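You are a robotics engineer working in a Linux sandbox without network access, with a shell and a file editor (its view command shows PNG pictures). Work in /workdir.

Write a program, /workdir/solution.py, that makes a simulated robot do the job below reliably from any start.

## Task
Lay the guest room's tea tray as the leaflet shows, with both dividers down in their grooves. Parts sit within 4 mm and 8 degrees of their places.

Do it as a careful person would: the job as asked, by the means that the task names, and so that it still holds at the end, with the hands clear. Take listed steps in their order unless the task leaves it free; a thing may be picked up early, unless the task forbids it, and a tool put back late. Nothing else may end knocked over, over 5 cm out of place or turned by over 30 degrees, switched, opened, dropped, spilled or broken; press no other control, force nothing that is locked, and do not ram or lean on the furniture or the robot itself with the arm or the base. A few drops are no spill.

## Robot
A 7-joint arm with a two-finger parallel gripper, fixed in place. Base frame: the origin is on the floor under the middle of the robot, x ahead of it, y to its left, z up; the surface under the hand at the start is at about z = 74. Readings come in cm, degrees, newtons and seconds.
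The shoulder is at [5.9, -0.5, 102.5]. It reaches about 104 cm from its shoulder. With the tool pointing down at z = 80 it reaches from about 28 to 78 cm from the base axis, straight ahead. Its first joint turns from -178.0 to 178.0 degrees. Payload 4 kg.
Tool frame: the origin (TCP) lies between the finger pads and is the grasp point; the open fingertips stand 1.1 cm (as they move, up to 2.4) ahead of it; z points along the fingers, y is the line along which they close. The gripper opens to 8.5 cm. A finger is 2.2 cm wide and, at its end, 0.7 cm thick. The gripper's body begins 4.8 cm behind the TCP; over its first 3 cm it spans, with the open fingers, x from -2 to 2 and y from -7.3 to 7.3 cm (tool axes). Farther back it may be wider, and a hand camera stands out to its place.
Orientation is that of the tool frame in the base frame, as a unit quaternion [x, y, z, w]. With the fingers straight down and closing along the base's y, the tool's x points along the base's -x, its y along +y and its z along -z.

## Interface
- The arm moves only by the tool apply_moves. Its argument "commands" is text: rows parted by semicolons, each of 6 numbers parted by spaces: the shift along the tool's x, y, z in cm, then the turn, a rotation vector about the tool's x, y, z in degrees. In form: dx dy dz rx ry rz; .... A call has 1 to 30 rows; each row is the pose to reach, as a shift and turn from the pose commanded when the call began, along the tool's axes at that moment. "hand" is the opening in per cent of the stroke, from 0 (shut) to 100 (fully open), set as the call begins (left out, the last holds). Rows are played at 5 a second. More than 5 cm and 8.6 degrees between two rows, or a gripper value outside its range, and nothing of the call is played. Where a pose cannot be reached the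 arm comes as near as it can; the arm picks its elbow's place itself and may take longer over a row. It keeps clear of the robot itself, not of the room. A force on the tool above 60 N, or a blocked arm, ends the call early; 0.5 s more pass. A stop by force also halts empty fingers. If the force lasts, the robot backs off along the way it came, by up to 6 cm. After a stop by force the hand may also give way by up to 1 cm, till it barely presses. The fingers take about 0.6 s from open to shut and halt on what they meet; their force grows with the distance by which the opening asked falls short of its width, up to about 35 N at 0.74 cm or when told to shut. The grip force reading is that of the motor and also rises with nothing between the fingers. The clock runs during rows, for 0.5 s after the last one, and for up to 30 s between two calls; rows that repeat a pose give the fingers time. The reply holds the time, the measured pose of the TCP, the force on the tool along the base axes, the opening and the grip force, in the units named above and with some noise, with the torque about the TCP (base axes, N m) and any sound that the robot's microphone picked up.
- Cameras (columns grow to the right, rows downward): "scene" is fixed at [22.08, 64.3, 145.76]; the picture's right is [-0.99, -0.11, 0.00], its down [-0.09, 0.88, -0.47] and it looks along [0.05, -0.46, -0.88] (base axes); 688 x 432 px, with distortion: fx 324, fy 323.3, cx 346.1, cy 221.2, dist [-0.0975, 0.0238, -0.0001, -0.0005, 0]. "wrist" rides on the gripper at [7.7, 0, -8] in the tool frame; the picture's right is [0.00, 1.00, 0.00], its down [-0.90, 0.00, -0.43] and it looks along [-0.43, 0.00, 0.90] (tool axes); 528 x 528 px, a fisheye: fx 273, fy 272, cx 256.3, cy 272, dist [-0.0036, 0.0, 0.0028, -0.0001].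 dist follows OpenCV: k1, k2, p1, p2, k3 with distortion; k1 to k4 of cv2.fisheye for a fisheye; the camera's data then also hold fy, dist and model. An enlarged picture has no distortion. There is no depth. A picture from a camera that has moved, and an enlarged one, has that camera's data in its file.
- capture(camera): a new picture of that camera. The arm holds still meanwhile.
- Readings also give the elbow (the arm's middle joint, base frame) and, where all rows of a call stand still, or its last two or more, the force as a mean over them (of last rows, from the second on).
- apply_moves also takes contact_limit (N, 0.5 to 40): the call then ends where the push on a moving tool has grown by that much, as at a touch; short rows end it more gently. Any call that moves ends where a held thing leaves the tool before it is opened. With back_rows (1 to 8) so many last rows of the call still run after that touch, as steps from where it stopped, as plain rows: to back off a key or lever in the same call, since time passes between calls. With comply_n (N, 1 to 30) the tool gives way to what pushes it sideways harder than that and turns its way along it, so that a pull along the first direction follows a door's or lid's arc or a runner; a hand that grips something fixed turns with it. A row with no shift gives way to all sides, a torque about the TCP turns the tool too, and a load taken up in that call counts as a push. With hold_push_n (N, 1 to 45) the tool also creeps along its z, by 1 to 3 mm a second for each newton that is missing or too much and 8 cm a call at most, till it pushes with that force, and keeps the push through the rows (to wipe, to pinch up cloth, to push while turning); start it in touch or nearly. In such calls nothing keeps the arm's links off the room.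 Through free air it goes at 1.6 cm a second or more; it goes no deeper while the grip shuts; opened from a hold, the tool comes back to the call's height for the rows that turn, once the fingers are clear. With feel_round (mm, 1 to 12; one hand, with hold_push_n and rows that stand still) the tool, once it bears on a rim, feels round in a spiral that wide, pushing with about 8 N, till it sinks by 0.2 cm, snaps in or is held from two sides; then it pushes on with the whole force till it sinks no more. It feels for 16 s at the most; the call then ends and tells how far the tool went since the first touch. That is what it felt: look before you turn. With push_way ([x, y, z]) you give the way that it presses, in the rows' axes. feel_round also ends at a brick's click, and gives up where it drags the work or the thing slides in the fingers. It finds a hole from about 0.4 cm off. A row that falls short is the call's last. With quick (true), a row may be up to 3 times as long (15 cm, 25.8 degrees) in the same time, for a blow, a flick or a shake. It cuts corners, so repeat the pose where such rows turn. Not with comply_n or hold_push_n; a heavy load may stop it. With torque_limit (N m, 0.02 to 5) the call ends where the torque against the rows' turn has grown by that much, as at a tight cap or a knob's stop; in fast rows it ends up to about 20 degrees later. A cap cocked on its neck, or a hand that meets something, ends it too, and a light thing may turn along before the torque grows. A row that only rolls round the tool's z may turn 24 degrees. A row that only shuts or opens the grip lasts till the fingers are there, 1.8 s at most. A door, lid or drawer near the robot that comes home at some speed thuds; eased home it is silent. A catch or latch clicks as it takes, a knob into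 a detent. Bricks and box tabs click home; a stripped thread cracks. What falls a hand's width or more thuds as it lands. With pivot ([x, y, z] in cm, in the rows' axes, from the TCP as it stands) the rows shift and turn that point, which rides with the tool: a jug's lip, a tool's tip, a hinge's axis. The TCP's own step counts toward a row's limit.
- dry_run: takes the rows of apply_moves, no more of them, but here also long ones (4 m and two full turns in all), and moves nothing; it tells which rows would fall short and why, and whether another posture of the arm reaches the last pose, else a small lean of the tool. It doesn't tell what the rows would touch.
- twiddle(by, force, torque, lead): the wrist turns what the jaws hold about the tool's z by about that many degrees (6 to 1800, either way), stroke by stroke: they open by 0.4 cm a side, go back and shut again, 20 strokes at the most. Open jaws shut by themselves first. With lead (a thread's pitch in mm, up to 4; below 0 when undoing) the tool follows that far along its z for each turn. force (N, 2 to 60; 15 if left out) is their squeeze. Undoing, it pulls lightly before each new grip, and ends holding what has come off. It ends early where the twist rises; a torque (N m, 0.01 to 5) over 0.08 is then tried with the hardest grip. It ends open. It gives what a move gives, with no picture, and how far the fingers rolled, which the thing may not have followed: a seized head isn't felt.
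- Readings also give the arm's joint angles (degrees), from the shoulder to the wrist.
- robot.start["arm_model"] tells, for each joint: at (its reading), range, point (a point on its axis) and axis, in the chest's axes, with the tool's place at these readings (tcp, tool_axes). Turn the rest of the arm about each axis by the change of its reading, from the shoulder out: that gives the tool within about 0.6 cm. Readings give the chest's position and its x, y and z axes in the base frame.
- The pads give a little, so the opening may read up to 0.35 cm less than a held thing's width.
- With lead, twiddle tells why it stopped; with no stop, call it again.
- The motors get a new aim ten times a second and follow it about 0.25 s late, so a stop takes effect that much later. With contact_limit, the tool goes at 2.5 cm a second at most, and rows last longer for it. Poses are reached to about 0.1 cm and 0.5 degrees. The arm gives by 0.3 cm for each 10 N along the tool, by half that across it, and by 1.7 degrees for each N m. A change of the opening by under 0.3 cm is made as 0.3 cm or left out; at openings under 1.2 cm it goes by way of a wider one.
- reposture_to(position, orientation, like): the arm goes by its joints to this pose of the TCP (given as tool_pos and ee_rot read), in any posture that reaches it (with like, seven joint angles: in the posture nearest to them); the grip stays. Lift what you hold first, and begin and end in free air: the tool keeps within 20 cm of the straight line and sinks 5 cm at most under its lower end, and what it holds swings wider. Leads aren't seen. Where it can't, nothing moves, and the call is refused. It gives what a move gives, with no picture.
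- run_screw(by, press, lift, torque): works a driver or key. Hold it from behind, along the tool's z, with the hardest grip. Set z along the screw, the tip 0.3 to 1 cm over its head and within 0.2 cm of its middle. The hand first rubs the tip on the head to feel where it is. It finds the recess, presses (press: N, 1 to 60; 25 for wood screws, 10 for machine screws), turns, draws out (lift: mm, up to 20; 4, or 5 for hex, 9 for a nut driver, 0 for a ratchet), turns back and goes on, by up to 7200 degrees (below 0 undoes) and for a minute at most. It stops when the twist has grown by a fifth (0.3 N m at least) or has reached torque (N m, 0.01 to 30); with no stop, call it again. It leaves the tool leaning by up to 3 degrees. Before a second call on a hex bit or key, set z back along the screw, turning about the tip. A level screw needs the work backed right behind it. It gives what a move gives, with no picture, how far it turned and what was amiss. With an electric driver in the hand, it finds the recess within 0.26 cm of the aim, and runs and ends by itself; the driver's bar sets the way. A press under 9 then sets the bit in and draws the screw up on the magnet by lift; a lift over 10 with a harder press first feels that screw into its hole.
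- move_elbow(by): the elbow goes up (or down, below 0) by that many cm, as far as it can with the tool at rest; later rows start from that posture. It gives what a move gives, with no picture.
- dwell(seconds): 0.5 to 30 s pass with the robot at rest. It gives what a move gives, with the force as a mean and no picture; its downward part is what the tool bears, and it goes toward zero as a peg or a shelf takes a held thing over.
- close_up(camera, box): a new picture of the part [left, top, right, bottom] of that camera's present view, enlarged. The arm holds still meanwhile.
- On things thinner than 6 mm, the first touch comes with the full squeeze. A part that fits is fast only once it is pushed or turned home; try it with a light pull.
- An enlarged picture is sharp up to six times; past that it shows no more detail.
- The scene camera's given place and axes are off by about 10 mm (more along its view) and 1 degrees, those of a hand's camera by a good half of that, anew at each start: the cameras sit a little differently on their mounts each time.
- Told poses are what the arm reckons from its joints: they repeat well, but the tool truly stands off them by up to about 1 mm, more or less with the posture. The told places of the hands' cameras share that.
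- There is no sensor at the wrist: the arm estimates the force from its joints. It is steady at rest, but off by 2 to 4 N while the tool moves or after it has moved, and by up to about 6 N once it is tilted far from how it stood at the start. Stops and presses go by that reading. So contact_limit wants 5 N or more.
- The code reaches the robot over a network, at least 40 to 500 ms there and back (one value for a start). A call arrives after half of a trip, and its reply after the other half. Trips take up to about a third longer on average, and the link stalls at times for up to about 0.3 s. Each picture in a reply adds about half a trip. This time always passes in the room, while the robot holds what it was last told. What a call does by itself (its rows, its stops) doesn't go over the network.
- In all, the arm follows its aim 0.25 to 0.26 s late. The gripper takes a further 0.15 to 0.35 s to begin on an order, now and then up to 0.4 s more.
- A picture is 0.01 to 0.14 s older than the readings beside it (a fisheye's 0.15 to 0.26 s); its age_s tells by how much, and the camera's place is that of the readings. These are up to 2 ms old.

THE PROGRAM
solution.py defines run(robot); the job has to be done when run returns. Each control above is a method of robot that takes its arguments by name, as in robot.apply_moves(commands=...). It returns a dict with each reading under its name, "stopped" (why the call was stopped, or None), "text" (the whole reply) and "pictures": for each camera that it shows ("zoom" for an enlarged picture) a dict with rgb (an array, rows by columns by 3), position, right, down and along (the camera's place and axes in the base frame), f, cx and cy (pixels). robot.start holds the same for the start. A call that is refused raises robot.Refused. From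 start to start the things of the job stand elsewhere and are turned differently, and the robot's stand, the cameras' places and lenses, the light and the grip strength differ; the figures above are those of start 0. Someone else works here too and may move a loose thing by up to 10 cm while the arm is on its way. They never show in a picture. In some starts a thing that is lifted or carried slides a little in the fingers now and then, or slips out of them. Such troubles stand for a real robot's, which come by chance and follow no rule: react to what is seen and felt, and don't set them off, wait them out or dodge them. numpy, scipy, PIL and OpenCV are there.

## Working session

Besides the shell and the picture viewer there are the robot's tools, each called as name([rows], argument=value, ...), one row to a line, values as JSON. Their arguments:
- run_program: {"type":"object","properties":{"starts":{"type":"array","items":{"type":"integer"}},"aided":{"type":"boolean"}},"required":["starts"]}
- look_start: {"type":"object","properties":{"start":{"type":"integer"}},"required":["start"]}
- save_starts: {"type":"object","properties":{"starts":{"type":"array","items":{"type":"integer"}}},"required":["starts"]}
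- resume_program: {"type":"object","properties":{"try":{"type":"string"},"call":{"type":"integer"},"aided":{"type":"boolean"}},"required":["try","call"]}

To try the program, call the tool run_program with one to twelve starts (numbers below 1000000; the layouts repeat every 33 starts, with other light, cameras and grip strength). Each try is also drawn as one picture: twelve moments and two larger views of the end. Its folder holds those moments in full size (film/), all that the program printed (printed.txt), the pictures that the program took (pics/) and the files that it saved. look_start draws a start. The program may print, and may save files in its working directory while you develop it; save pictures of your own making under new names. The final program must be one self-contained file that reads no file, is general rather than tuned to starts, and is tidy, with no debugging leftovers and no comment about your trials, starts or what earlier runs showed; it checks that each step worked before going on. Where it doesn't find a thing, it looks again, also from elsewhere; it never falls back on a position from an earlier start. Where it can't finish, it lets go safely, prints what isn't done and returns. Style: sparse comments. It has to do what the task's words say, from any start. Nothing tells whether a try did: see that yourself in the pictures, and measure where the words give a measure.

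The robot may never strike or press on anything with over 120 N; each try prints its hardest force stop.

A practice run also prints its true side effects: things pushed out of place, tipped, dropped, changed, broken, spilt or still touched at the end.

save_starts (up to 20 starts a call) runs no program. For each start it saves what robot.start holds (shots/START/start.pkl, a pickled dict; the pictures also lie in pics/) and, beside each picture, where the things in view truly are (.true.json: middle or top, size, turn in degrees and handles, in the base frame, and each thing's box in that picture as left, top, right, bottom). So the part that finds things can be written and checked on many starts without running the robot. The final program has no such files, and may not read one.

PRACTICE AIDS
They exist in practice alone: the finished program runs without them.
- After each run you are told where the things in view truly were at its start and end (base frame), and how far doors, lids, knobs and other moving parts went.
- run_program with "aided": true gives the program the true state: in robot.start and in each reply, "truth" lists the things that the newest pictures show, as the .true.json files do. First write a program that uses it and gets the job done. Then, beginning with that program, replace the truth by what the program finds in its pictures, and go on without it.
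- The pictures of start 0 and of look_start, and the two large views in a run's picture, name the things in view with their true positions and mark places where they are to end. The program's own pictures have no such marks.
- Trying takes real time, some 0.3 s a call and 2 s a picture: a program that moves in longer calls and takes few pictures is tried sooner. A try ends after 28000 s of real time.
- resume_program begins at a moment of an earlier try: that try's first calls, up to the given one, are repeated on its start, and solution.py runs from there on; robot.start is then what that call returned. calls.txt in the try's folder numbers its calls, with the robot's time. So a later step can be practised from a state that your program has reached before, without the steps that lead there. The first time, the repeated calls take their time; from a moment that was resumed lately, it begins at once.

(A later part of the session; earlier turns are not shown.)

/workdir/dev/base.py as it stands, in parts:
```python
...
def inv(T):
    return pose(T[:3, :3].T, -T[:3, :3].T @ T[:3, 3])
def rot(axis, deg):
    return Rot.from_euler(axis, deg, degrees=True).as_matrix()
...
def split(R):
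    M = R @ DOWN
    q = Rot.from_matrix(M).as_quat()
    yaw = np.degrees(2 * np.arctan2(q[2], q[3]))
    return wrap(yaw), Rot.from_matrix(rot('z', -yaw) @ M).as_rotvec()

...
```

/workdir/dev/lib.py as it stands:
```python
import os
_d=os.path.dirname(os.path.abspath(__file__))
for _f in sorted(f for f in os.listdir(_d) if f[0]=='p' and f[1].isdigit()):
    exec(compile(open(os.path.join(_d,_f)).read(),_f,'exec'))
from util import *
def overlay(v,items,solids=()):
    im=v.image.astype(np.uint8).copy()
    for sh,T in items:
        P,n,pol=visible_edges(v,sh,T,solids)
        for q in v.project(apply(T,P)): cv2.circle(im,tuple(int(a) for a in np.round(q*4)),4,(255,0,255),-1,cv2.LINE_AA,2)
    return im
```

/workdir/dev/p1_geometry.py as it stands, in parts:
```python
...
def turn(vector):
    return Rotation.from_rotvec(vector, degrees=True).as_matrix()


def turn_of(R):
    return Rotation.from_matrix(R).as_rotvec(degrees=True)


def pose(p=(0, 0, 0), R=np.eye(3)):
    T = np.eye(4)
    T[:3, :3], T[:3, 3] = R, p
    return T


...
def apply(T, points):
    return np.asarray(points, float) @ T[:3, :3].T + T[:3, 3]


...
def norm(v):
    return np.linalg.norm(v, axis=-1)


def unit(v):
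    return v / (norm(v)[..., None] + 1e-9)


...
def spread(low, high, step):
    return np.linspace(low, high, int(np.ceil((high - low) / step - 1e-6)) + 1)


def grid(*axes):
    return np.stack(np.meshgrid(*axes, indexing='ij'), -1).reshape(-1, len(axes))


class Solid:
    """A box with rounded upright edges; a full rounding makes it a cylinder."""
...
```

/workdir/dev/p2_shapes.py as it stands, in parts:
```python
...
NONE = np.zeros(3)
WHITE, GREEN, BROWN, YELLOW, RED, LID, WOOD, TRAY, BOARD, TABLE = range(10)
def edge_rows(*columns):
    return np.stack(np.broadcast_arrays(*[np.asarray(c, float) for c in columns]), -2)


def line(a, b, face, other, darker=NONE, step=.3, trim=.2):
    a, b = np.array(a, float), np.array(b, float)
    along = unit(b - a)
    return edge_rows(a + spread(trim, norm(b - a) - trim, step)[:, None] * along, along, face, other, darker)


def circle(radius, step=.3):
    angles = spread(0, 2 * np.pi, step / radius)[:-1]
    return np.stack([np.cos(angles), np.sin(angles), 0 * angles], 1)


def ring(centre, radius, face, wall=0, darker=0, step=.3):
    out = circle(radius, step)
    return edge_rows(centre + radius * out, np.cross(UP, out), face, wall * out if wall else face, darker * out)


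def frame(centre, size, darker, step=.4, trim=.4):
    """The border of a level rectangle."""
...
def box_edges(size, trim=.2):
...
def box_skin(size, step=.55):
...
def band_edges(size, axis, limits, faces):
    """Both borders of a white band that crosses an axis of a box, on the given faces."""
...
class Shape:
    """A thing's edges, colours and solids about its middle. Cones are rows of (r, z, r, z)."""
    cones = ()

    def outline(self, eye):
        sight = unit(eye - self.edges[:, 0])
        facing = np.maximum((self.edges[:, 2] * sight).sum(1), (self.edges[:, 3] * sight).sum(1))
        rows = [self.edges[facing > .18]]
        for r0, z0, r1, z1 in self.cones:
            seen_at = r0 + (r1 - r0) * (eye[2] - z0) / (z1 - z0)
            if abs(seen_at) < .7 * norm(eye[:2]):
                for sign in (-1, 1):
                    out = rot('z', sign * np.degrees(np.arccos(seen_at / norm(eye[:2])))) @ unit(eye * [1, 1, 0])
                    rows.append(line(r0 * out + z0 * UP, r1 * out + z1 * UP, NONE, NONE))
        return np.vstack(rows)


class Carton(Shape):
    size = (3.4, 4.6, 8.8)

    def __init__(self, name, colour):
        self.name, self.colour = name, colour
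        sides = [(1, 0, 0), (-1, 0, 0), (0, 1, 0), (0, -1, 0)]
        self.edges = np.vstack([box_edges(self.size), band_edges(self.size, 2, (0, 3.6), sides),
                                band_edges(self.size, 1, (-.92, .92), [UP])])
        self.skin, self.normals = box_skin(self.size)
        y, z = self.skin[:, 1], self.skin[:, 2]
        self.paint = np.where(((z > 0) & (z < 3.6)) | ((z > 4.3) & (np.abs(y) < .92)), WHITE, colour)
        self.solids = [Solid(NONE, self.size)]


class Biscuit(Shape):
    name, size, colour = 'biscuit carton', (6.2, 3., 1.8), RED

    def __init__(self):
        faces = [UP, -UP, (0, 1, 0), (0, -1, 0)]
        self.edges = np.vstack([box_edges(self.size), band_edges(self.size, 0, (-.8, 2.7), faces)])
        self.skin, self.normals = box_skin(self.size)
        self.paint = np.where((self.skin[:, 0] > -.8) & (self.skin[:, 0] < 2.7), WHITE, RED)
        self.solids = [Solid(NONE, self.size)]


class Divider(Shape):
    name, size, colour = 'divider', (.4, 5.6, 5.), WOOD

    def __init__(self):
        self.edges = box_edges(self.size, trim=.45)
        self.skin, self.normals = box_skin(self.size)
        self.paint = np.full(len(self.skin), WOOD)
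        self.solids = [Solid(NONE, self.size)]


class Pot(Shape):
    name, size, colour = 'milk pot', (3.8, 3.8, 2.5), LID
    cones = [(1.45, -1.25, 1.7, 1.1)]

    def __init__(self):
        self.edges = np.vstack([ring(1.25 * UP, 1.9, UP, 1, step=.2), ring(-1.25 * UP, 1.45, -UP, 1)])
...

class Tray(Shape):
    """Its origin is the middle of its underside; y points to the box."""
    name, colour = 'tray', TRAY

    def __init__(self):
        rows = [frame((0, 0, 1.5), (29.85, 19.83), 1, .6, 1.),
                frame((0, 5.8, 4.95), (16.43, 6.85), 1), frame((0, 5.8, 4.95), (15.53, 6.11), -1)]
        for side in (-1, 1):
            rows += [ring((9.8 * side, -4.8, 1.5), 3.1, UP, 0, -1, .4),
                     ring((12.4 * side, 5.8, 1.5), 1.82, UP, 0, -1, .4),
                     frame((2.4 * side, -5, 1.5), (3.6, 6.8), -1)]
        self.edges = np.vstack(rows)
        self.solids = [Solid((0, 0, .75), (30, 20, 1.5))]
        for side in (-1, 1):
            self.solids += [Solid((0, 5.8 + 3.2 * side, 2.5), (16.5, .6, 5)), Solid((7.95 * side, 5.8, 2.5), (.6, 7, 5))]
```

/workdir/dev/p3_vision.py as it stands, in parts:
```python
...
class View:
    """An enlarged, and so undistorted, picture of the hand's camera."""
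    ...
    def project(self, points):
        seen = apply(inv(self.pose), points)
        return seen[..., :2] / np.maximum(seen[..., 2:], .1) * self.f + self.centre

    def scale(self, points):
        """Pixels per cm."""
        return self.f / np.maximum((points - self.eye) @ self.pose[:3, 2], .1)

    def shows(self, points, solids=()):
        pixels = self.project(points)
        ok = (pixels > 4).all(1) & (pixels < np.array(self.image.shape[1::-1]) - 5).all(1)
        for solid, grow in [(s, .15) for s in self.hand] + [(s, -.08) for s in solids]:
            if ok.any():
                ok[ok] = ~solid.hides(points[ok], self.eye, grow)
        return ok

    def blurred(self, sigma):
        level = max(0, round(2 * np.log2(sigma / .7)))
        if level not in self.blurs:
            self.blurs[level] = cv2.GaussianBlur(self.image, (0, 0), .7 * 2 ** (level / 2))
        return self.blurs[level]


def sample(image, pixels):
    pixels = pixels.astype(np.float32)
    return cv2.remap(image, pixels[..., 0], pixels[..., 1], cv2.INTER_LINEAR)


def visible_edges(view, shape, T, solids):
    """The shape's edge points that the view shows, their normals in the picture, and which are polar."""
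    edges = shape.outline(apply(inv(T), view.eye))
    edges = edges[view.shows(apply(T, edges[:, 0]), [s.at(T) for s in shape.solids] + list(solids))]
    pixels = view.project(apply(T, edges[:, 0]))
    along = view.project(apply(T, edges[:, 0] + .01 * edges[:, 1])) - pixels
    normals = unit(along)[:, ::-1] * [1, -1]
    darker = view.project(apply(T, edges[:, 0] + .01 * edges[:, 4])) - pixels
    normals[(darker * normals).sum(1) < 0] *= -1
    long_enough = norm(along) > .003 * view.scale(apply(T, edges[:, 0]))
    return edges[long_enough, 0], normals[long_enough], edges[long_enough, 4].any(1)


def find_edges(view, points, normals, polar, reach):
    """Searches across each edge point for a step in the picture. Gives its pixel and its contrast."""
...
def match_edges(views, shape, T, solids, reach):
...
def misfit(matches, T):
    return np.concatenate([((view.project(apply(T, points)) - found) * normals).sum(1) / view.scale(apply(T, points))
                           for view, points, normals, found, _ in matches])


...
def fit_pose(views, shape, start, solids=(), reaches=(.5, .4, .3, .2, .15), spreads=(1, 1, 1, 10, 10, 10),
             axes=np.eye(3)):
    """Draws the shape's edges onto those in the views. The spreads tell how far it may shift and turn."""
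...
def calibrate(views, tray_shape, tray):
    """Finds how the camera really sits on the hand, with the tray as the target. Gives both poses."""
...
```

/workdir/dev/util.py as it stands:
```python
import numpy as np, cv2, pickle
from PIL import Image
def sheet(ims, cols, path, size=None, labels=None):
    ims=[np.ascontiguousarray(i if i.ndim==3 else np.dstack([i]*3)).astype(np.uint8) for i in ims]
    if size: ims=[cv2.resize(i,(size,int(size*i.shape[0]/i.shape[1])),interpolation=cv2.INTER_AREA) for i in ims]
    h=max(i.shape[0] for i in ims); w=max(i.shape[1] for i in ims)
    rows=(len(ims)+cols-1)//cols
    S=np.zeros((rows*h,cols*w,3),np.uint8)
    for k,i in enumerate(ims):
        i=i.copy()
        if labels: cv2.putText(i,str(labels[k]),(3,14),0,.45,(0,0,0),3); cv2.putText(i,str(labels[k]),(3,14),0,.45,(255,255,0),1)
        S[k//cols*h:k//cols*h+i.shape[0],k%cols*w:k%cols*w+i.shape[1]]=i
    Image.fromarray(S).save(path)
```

```bash
cd /workdir/dev; cat > data.py <<'E'
from lib import *
SH={'divider':Divider(),'small cup':Cup(),'milk pot':Pot(),'biscuit carton':Biscuit(),'tea stick carton':Carton('tea carton',GREEN),'coffee stick carton':Carton('coffee carton',BROWN),'sugar stick carton':Carton('sugar carton',YELLOW)}
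STARTS=(1,2,3,5,6,8,10,12)
def truth_pose(t):
    R=rot('z',t['yaw']); c=np.array(t['centre'],float)
    if t['name']=='small cup': c=c-R@[1.9,0,0]*0
    return pose(c,R)
def load(s):
    L=pickle.load(open(f'/workdir/runs/005_start{s}/log.pkl','rb')); th=L[-1]; L=[l for l in L[:-1] if 'fy' not in l['pic']]
    tr=[t for t in th if t['name']=='tea tray'][0]
    T0=pose([*tr['centre'][:2],74.9],rot('z',tr['yaw']))
    for l in L: l['v']=View(l['pic'])
    mount,T=calibrate([l['v'] for l in L if l['tag'] in('tray','survey')],Tray(),T0)
    for l in L: l['v'].pose=l['v'].told@mount
    return L,th,T,mount
def load4():
    L=pickle.load(open(f'/workdir/runs/004_start4/log.pkl','rb'))
    for l in L: l['v']=View(l['pic'])
    mount,T=calibrate([l['v'] for l in L[:14:2]],Tray(),pose([44.5,27.6,74.9],rot('z',-45)))
    for l in L: l['v'].pose=l['v'].told@mount
    return L,T,mount
def face(v,T,o,a,b,ra,rb,s=50,g=1):
    A,B=np.meshgrid(np.arange(ra[0],ra[1],1/s),np.arange(rb[1],rb[0],-1/s))
    P=np.array(o)+A[...,None]*np.array(a)+B[...,None]*np.array(b)
    im=sample(v.image,v.project(apply(T,P))).astype(np.uint8)
    for x in np.arange(np.ceil(ra[0]),ra[1],g):
        for y in np.arange(np.ceil(rb[0]),rb[1],g):
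            cv2.circle(im,(int(round((x-ra[0])*s)),int(round((rb[1]-y)*s))),3 if x==0 and y==0 else 1,(0,255,0),-1)
    return im
E
cat > /tmp/t.py <<'E'
import sys; sys.path.insert(0,'/workdir/dev')
from data import *
for s in STARTS:
    L,th,T,m=load(s); print(s,turn_of(T[:3,:3])[2].round(2),end='; ')
L,T,m=load4(); print()
F={}
for k in range(14,47,3):
    t=L[k]['tag']; V=[l['v'] for l in L[k:k+3]]; sh=SH[t['name']]; T0=truth_pose(t)
    T1=fit_pose(V,sh,T0,reaches=(1,1,.7,.5,.4,.3,.2,.15)); F[k]=T1
    print(k,t['name'],apply(inv(T0),T1[:3,3]).round(2),turn_of(T0[:3,:3].T@T1[:3,:3]).round(1),np.median(abs(misfit(match_edges(V,sh,T1,(),.2),T1))).round(3))
X,Y,Z=np.eye(3)
ims=[face(L[35]['v'],F[35],.9*Z,X,Y,(-4,4),(-4,4),45,.5),face(L[41]['v'],F[41],4.4*Z,X,Y,(-4,4),(-4,4),45,.5)]
e=apply(inv(F[44]),L[46]['v'].eye); ims.append(face(L[46]['v'],F[44],np.sign(e[0])*1.7*X,Y,Z,(-4,4),(-3,5),45,.5))
Tc=pose(L[17]['tag']['centre'],rot('z',L[17]['tag']['yaw'])); Tc[:3,3]=F[17][:3,3]
ims.append(face(L[18]['v'],Tc,0*X,X,Z,(-.5,7.5),(-4,4),45,.5))
Tc=pose(F[29][:3,3],rot('z',L[29]['tag']['yaw']))
ims.append(face(L[30]['v'],Tc,0*X,X,Z,(-.5,7.5),(-4,4),45,.5))
ims.append(face(L[15]['v'],T,[-22.5,7.5,2.0],X,Y,(-5,5),(-5,5),36,.5))
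ims+=[overlay(L[j]['v'],[(SH[L[j]['tag']['name']],F[(j-14)//3*3+14])]) for j in (16,18,33,34,36,45)]
sheet(ims,4,'/tmp/a.png',440)
E
python3 /tmp/t.py
```

```text
1 -44.98; 2 -45.02; 3 -45.01; 5 -44.92; 6 -44.99; 8 -44.87; 10 -44.95; 12 -44.9; 
14 divider [-0.24 -0.12 -0.05] [-0.8  4.6 -0.8] 0.036
17 small cup [-1.9  -0.03 -0.01] [ 0.5  1.3 -0.1] 0.038
20 milk pot [-0.06 -0.1  -0.06] [22.1  6.5  0. ] 0.024
23 biscuit carton [ 0.11  0.07 -0.06] [ 0.7  0.7 -0.1] 0.024
26 divider [-0.22 -0.09 -0.08] [0.  4.9 0.3] 0.03
29 small cup [ 0.12 -0.08  1.16] [-3.6 -4.9 -0.1] 0.061
32 milk pot [-0.08 -0.   -0.04] [ 0.3 -0.4  0. ] 0.024
35 biscuit carton [-0.04  0.08 -0.02] [-0.7  0.4  0.2] 0.025
38 tea stick carton [ 0.1  -0.07 -0.05] [-0.   0.5 -0.2] 0.021
41 coffee stick carton [ 0.07 -0.1  -0.04] [ 0.1  0.1 -1. ] 0.022
44 sugar stick carton [ 0.06  0.11 -0.03] [-0.2  0.1 -0.4] 0.019
```

View /tmp/a.png

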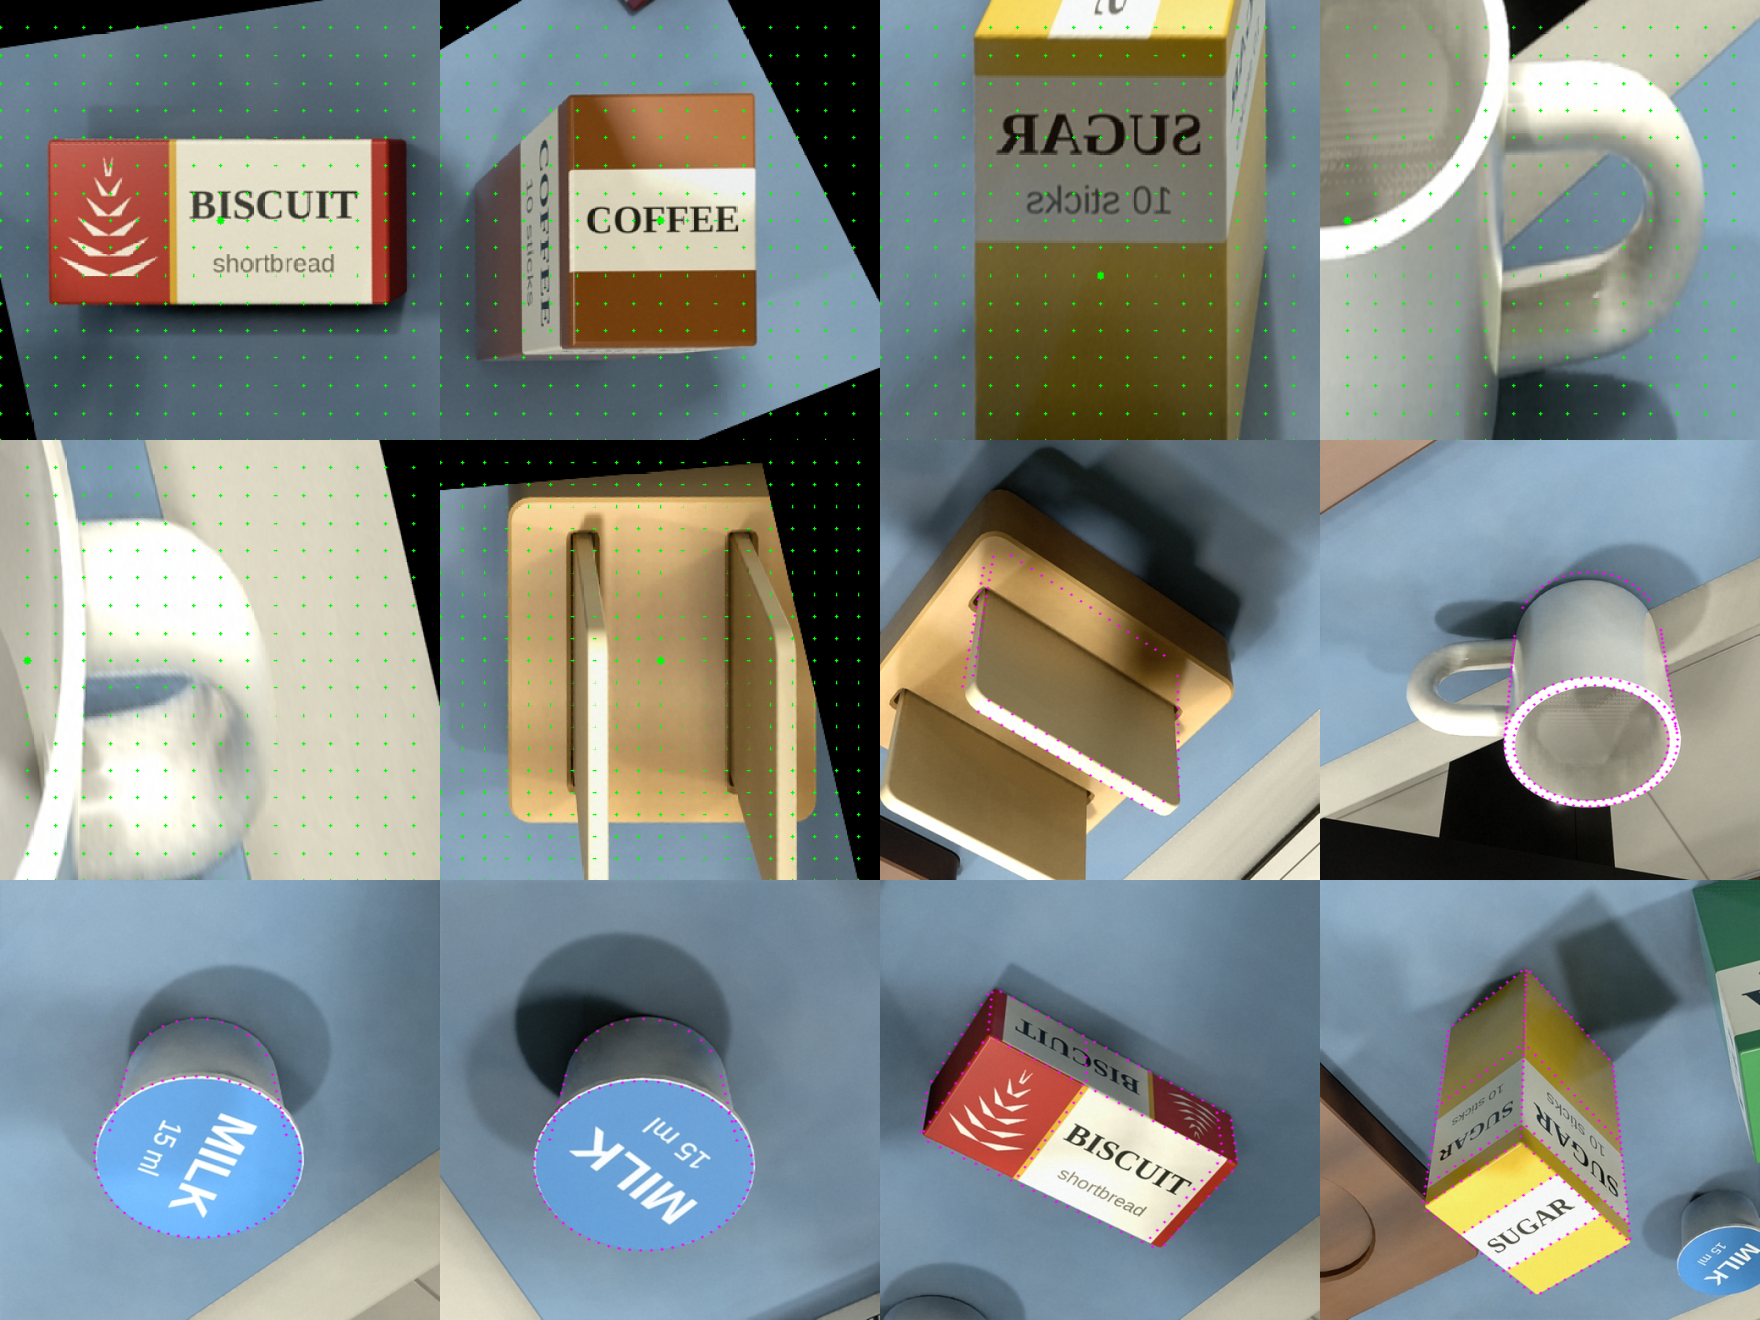

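```bash
cd /workdir/dev; sed -i 's/R@\[1.9,0,0\]\*0/R@[1.9,0,0]/' data.py; cat > /tmp/t.py <<'E'
import sys; sys.path.insert(0,'/workdir/dev')
from data import *
from scipy.optimize import least_squares
class Cup2(Shape):
    def __init__(s,p):
        s.p=p; ro,ri,rb,zb,x0,zc,R,r,rl=p
        s.cones=[(rl,-2.6,ro,3.2)]
        s.edges=np.vstack([ring(3.2*UP,2.85,UP,0,1),ring(3.2*UP,2.55,UP,0,-1),ring(-3.2*UP,2.6,-UP,1)])
        n1=len(ring(UP,2.85,UP));n2=len(ring(UP,2.55,UP))
        s.edges[:n1,0,:2]*=ro/2.85; s.edges[n1:n1+n2,0,:2]*=ri/2.55; s.edges[n1+n2:,0,:2]*=rb/2.6; s.edges[n1+n2:,0,2]=zb
        s.solids=[Solid(.2*UP,(5.6,5.6,6),2.8)]
        a=np.radians(np.linspace(90,-90,17)); t=np.linspace(0,1,5)[:-1]
        s.path=np.vstack([np.stack([3.1+(x0-3.1)*t,0*t,zc+R+0*t],1),np.stack([x0+R*np.cos(a),0*a,zc+R*np.sin(a)],1),np.stack([3.1+(x0-3.1)*t,0*t,zc-R+0*t],1)[::-1]])
        s.tan=unit(np.gradient(s.path,axis=0))
    def outline(s,eye):
        rows=[Shape.outline(s,eye)]
        out=unit(np.cross(s.tan,eye-s.path))
        for g in(-1,1): rows.append(edge_rows(s.path+g*s.p[7]*out,s.tan,NONE,NONE,g*out*0))
        return np.vstack(rows)
class Pot2(Shape):
    def __init__(s,p):
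        rl,zl,rb,rt=p
        s.cones=[(rb,-1.25,rt,1.1)]
        s.edges=np.vstack([ring(1.25*UP,1.9,UP,1,step=.2),ring(-1.25*UP,1.45,-UP,1)]);n=len(ring(UP,1.9,UP,step=.2))
        s.edges[:n,0,:2]*=rl/1.9;s.edges[:n,0,2]=zl;s.edges[n:,0,:2]*=rb/1.45
        s.solids=[Solid(1.2*UP,(3.8,3.8,.3),1.9)]
D={'small cup':[],'milk pot':[]}
L,T,m=load4()
for k in (17,29,32): D[L[k]['tag']['name']].append(([l['v'] for l in L[k:k+3]],truth_pose(L[k]['tag'])))
for s in (1,2,8,10,12):
    L,th,T,m=load(s)
    for l in L:
        if isinstance(l['tag'],dict) and l['tag']['name'] in D and not l['tag']['tilt']: D[l['tag']['name']].append(([l['v']]+[k['v'] for k in L if k['tag']=='survey'],truth_pose(l['tag'])))
for name,C,p in(('small cup',Cup2,[2.85,2.55,2.65,-3.1,4.3,.35,1.8,.5,2.8]),('milk pot',Pot2,[1.9,1.25,1.45,1.7])):
  p=np.array(p);Ts=[d[1] for d in D[name]]
  for reach in(.4,.3,.3,.2,.2,.15,.15):
    sh=C(p);M=[]
    for i,(V,_) in enumerate(D[name]):
        Ts[i]=fit_pose(V,sh,Ts[i],reaches=(reach,reach),spreads=(1,1,.01,.01,.01,3))
        for v in V:
            e=apply(inv(Ts[i]),v.eye);E=sh.outline(e);P,n,pol=visible_edges(v,sh,Ts[i],())
            if len(P)<5 or v.scale(Ts[i][:3,3])<25: continue
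            idx=norm(P[:,None]-E[None,:,0]).argmin(1);f,c=find_edges(v,apply(Ts[i],P),n,pol,reach);M.append((v,Ts[i],e,idx,n,f,np.clip(c/.06-.3,0,1),len(E)))
    def res(q):
        sh=C(q);o=[]
        for v,T,e,idx,n,f,w,ln in M:
            E=sh.outline(e); P=apply(T,E[np.minimum(idx,len(E)-1),0]);o.append(w*((v.project(P)-f)*n).sum(1)/v.scale(P)*(len(E)==ln))
        return np.concatenate(o+[(q-p)*.05])
    p=least_squares(res,p,loss='cauchy',f_scale=reach/5,diff_step=1e-5).x
  print(name,p.round(2))
  if name=='small cup': ims=[overlay(v,[(C(p),T)]) for (V,_),T in list(zip(D[name],Ts))[:2] for v in V[1:]]+[overlay(V[0],[(C(p),T)]) for (V,_),T in list(zip(D[name],Ts))[2:10]]; print([turn_of(T[:3,:3]@d[1][:3,:3].T)[2].round(1) for T,d in zip(Ts,D[name])])
sheet(ims,4,'/tmp/a.png',400)
E
python3 /tmp/t.py
```

```text
small cup [ 2.9   2.55  2.66 -2.86  4.08  0.29  1.85  0.53  2.71]
[np.float64(0.2), np.float64(0.2), np.float64(0.1), np.float64(-0.2), np.float64(0.1), np.float64(-0.3), np.float64(-0.4), np.float64(0.4), np.float64(0.7), np.float64(0.0), np.float64(1.4), np.float64(0.7)]
milk pot [1.93 1.18 1.31 1.92]
```

View /tmp/a.png

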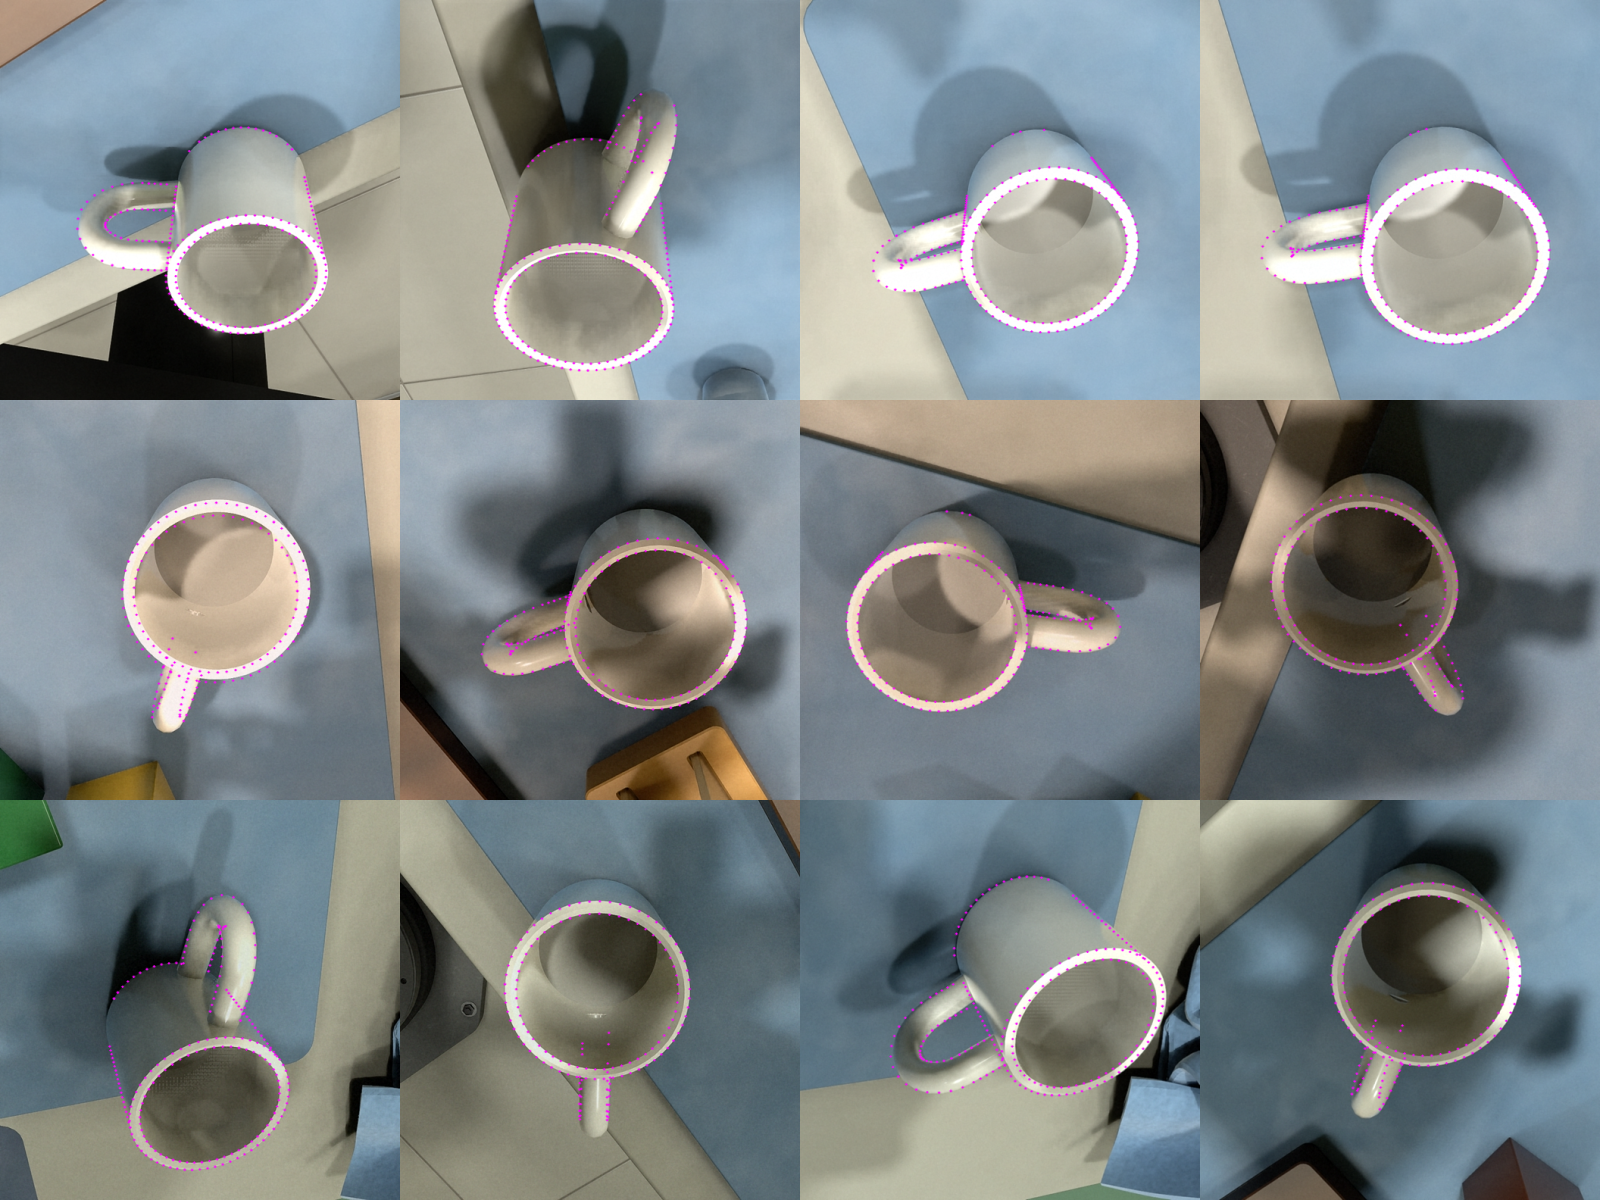

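```bash
cd /workdir/dev; python3 - <<'E'
s=open('p2_shapes.py').read()
a=s.index('class Carton(Shape)')
s=s[:a]+'''class Carton(Shape):
    size = (3.4, 4.6, 8.8)

    def __init__(self, name, colour):
        self.name, self.colour = name, colour
        sides = [(1, 0, 0), (-1, 0, 0), (0, 1, 0), (0, -1, 0)]
        self.edges = np.vstack([box_edges(self.size), band_edges(self.size, 2, (.6, 3.62), sides),
                                band_edges(self.size, 1, (-.92, .92), [UP])])
        self.skin, self.normals = box_skin(self.size)
        y, z = self.skin[:, 1], self.skin[:, 2]
        self.paint = np.where(((z > .6) & (z < 3.62)) | ((z > 4.3) & (np.abs(y) < .92)), WHITE, colour)
        self.solids = [Solid(NONE, self.size)]


class Biscuit(Shape):
    name, size, colour = 'biscuit carton', (6.2, 3., 1.8), RED

    def __init__(self):
        self.edges = np.vstack([box_edges(self.size), band_edges(self.size, 0, (-.88, 2.75), [UP, (0, -1, 0)]),
                                band_edges(self.size, 0, (-2.75, .88), [(0, 1, 0), -UP])])
        self.skin, self.normals = box_skin(self.size)
        x = self.skin[:, 0] * np.where(self.normals @ [0, 1, -1] > 0, -1, 1)
        self.paint = np.where((x > -.88) & (x < 2.75), WHITE, RED)
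        self.solids = [Solid(NONE, self.size)]


class Divider(Shape):
    name, size, colour = 'divider', (.4, 5.6, 5.), WOOD

    def __init__(self):
        self.edges = box_edges(self.size, trim=.45)
        self.skin, self.normals = box_skin(self.size)
        self.paint = np.full(len(self.skin), WOOD)
        self.solids = [Solid(NONE, self.size)]


class Pot(Shape):
    name, size, colour = 'milk pot', (3.8, 3.8, 2.5), LID
    cones = [(1.45, -1.25, 1.75, 1.1)]

    def __init__(self):
        self.edges = np.vstack([ring(1.2 * UP, 1.91, UP, 1, step=.2), ring(-1.25 * UP, 1.45, -UP, 1)])
        lid = np.vstack([r * circle(r, .45) for r in (.6, 1.2, 1.6)]) + 1.25 * UP
        out = circle(1.6, .6)
        self.skin = np.vstack([lid, 1.5 * out - .7 * UP, 1.65 * out + .4 * UP, out - 1.25 * UP])
        self.normals = np.vstack([np.tile(UP, (len(lid), 1)), out, out, np.tile(-UP, (len(out), 1))])
        self.paint = np.where(np.arange(len(self.skin)) < len(lid), LID, WHITE)
        self.solids = [Solid(1.1 * UP, (3.8, 3.8, .3), 1.9), Solid(.4 * UP, (3.3, 3.3, 1.6), 1.65),
                       Solid(NONE, (2.9, 2.9, 2.5), 1.45)]


class Cup(Shape):
    """The handle points along x."""
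    name, size, colour = 'cup', (5.7, 5.7, 6.4), WHITE
    cones = [(2.7, -2.6, 2.87, 3.2)]
    thickness = .52

    def __init__(self):
        self.edges = np.vstack([ring(3.2 * UP, 2.87, UP, 0, 1), ring(3.2 * UP, 2.55, UP, 0, -1),
                                ring(-2.95 * UP, 2.64, -UP, 1)])
        bend = np.radians(spread(-90, 90, 10))
        self.handle = np.array([(x, 0, -1.56) for x in (3.2, 3.5, 3.8)]
                               + [(4.08 + 1.85 * np.cos(a), 0, .29 + 1.85 * np.sin(a)) for a in bend]
                               + [(x, 0, 2.14) for x in (3.8, 3.5, 3.2)])
        out = circle(2.7, .6)
        self.skin = np.vstack([2.7 * out + 3.2 * UP, 2 * out + 3.2 * UP, out[::2] + 3.2 * UP, self.handle + .3 * UP])
        self.normals = np.tile(UP, (len(self.skin), 1))
        self.paint = np.full(len(self.skin), WHITE)
        self.solids = [Solid(.2 * UP, (5.6, 5.6, 6), 2.8),
                       Solid((4.2, 0, .29), (4.5, 4.7, 1.05), 2.2, rot('x', 90))]

    def outline(self, eye):
        sight = unit(eye - self.handle[12])
        along = unit(np.gradient(self.handle, axis=0))
        out = unit(np.cross(along, sight))
        ahead = unit([1, 0, 0] - sight[0] * sight)
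        fan = np.array([turn(sight * a) @ ahead for a in (-60, -30, 0, 30, 60)])
        middles = np.vstack([self.handle, self.handle, np.tile(self.handle[(self.handle @ ahead).argmax()], (5, 1))])
        out = np.vstack([out, -out, fan])
        points = middles + self.thickness * out
        free = norm(np.cross(points[:, None] - self.handle, sight)).min(1) > self.thickness - .06
        handle = edge_rows(points, np.cross(out, sight), NONE, NONE, NONE)
        return np.vstack([super().outline(eye), handle[free]])


class Rack(Shape):
    """The dividers' stand, about the middle of its underside."""
    name, colour = 'rack', WOOD

    def __init__(self):
        self.edges = np.vstack([frame(2 * UP, (6.85, 7.3), 0)] + [frame((x, 0, 5.6), (.4, 5.6), 0) for x in (-1.8, 1.8)])
        self.skin = grid(spread(-3, 3, .6), spread(-3.2, 3.2, .8), [2.])
        self.normals, self.paint = np.tile(UP, (len(self.skin), 1)), np.full(len(self.skin), WOOD)
        self.solids = [Solid(UP, (6.9, 7.4, 2))]


'''+s[s.index('class Tray(Shape)'):]
s=s.replace("""        return np.vstack(rows)


class Carton""","""        return np.vstack(rows)


class Carton""")
open('p2_shapes.py','w').write(s)
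s=open('p3_vision.py').read()
s=s.replace("[s.at(T) for s in shape.solids] + list(solids)","[s.at(T) for s in shape.hiding] + list(solids)")
open('p3_vision.py','w').write(s)
s=open('p2_shapes.py').read()
s=s.replace('''    cones = ()

''','''    cones = ()

    @property
    def hiding(self):
        """The solids that can cover the thing's own edges."""
        return self.solids[:1] if self.cones else self.solids

''',1)
open('p2_shapes.py','w').write(s)
E
cat > /tmp/t.py <<'E'
import sys; sys.path.insert(0,'/workdir/dev')
from data import *
def tone(rgb):
    l=np.log(rgb+6); return np.stack([l[...,0]-l[...,1],l[...,2]-l[...,1],np.log(rgb.mean(-1)+6)],-1)
C={k:[] for k in range(11)}
for s in STARTS:
    L,th,T,m=load(s)
    items=[(SH[t['name']],truth_pose(t)) for t in th if t['name'] in SH and not t['tilt']]+[(Rack(),T@pose((-22.5,7.5,0)))]
    sol=[x.at(P) for sh,P in items for x in sh.solids]+[x.at(T) for x in Tray().solids]
    for l in L:
        if l['tag']!='survey': continue
        v=l['v'];im=v.blurred(1.)
        def col(P,solids=sol):
            P=P[v.shows(P,solids)]
            return tone(sample(im,v.project(P)[None])[0]) if len(P) else np.zeros((0,3))
        B=col(apply(T,grid(spread(-38,38,1.5),spread(-18.5,13.5,1.5),[0.])))
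        ref=np.median(B,0)
        print(s,ref.round(2),end=' ') if l is L[7] else 0
        C[BOARD].append(B-ref)
        C[TRAY].append(col(apply(T,grid(spread(-14,14,1.5),spread(-9,9,1.5),[1.5])))-ref)
        C[TABLE].append(col(apply(T,np.vstack([grid(spread(-46,-41,1),spread(-18,20,1.5),[-.9]),grid(spread(-38,25,1),[16,17.],[-.9])])))-ref)
        C[10].append(tone(im[::20,::20].reshape(-1,3))-ref)
        for sh,P in items:
            vis=(unit(apply(inv(P),v.eye)-sh.skin)*sh.normals).sum(1)>.3
            for k in set(sh.paint): C[k].append(col(apply(P,sh.skin[vis&(sh.paint==k)]),[x for x in sol if norm(x.pose[:2,3]-P[:2,3])>.5 ])-ref)
C={k:np.vstack(c) for k,c in C.items()}
pickle.dump(C,open('/tmp/col.pkl','wb'))
names='WHITE GREEN BROWN YELLOW RED LID WOOD TRAY BOARD TABLE ALL'.split()
ims=[]
for k,c in C.items():
    im=np.full((360,400,3),255,np.uint8)
    for g in np.arange(-1,3,.5): cv2.line(im,(int((g+1)*110),0),(int((g+1)*110),360),(200,200,200)); cv2.line(im,(0,int((g+.75)*110)),(400,int((g+.75)*110)),(200,200,200)) if 0 else 0
    for g in np.arange(-2.5,1,.5): cv2.line(im,(0,int((.75-g)*110)),(400,int((.75-g)*110)),(200,200,200) if g else (0,0,0))
    cv2.line(im,(110,0),(110,360),(0,0,0))
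    for p in c[np.random.permutation(len(c))[:4000]]:
        t=np.clip((p[2]+1.5)/2.3,0,1); cv2.circle(im,(int((p[0]+1)*110),int((.75-p[1])*110)),1,(int(255*t),int(120*t),int(255*(1-t))),-1)
    ims.append(im); print(names[k],len(c),np.median(c,0).round(2))
sheet(ims,4,'/tmp/a.png',labels=names)
E
python3 /tmp/t.py
```

```text
1 [-0.08  0.06  5.12] 2 [-0.08  0.07  5.05] 3 [-0.16  0.06  5.01] 5 [-0.18  0.13  5.15] 6 [-0.2   0.11  4.99] 8 [-0.2   0.09  4.96] 10 [-0.2   0.11  4.94] 12 [-0.13  0.06  4.86] WHITE 7255 [ 0.18 -0.19  0.14]
GREEN 1226 [-0.32 -0.5  -0.17]
BROWN 1868 [ 0.49 -0.36 -0.75]
YELLOW 1628 [ 0.3  -0.81 -0.23]
RED 1243 [ 0.69 -0.22 -0.09]
LID 2388 [-0.22  0.16  0.14]
WOOD 4922 [ 0.36 -0.53 -0.18]
TRAY 6397 [ 0.34 -0.28 -0.25]
BOARD 19745 [0. 0. 0.]
TABLE 5479 [ 0.2  -0.22  0.31]
ALL 34992 [ 0.19 -0.21 -0.03]
```

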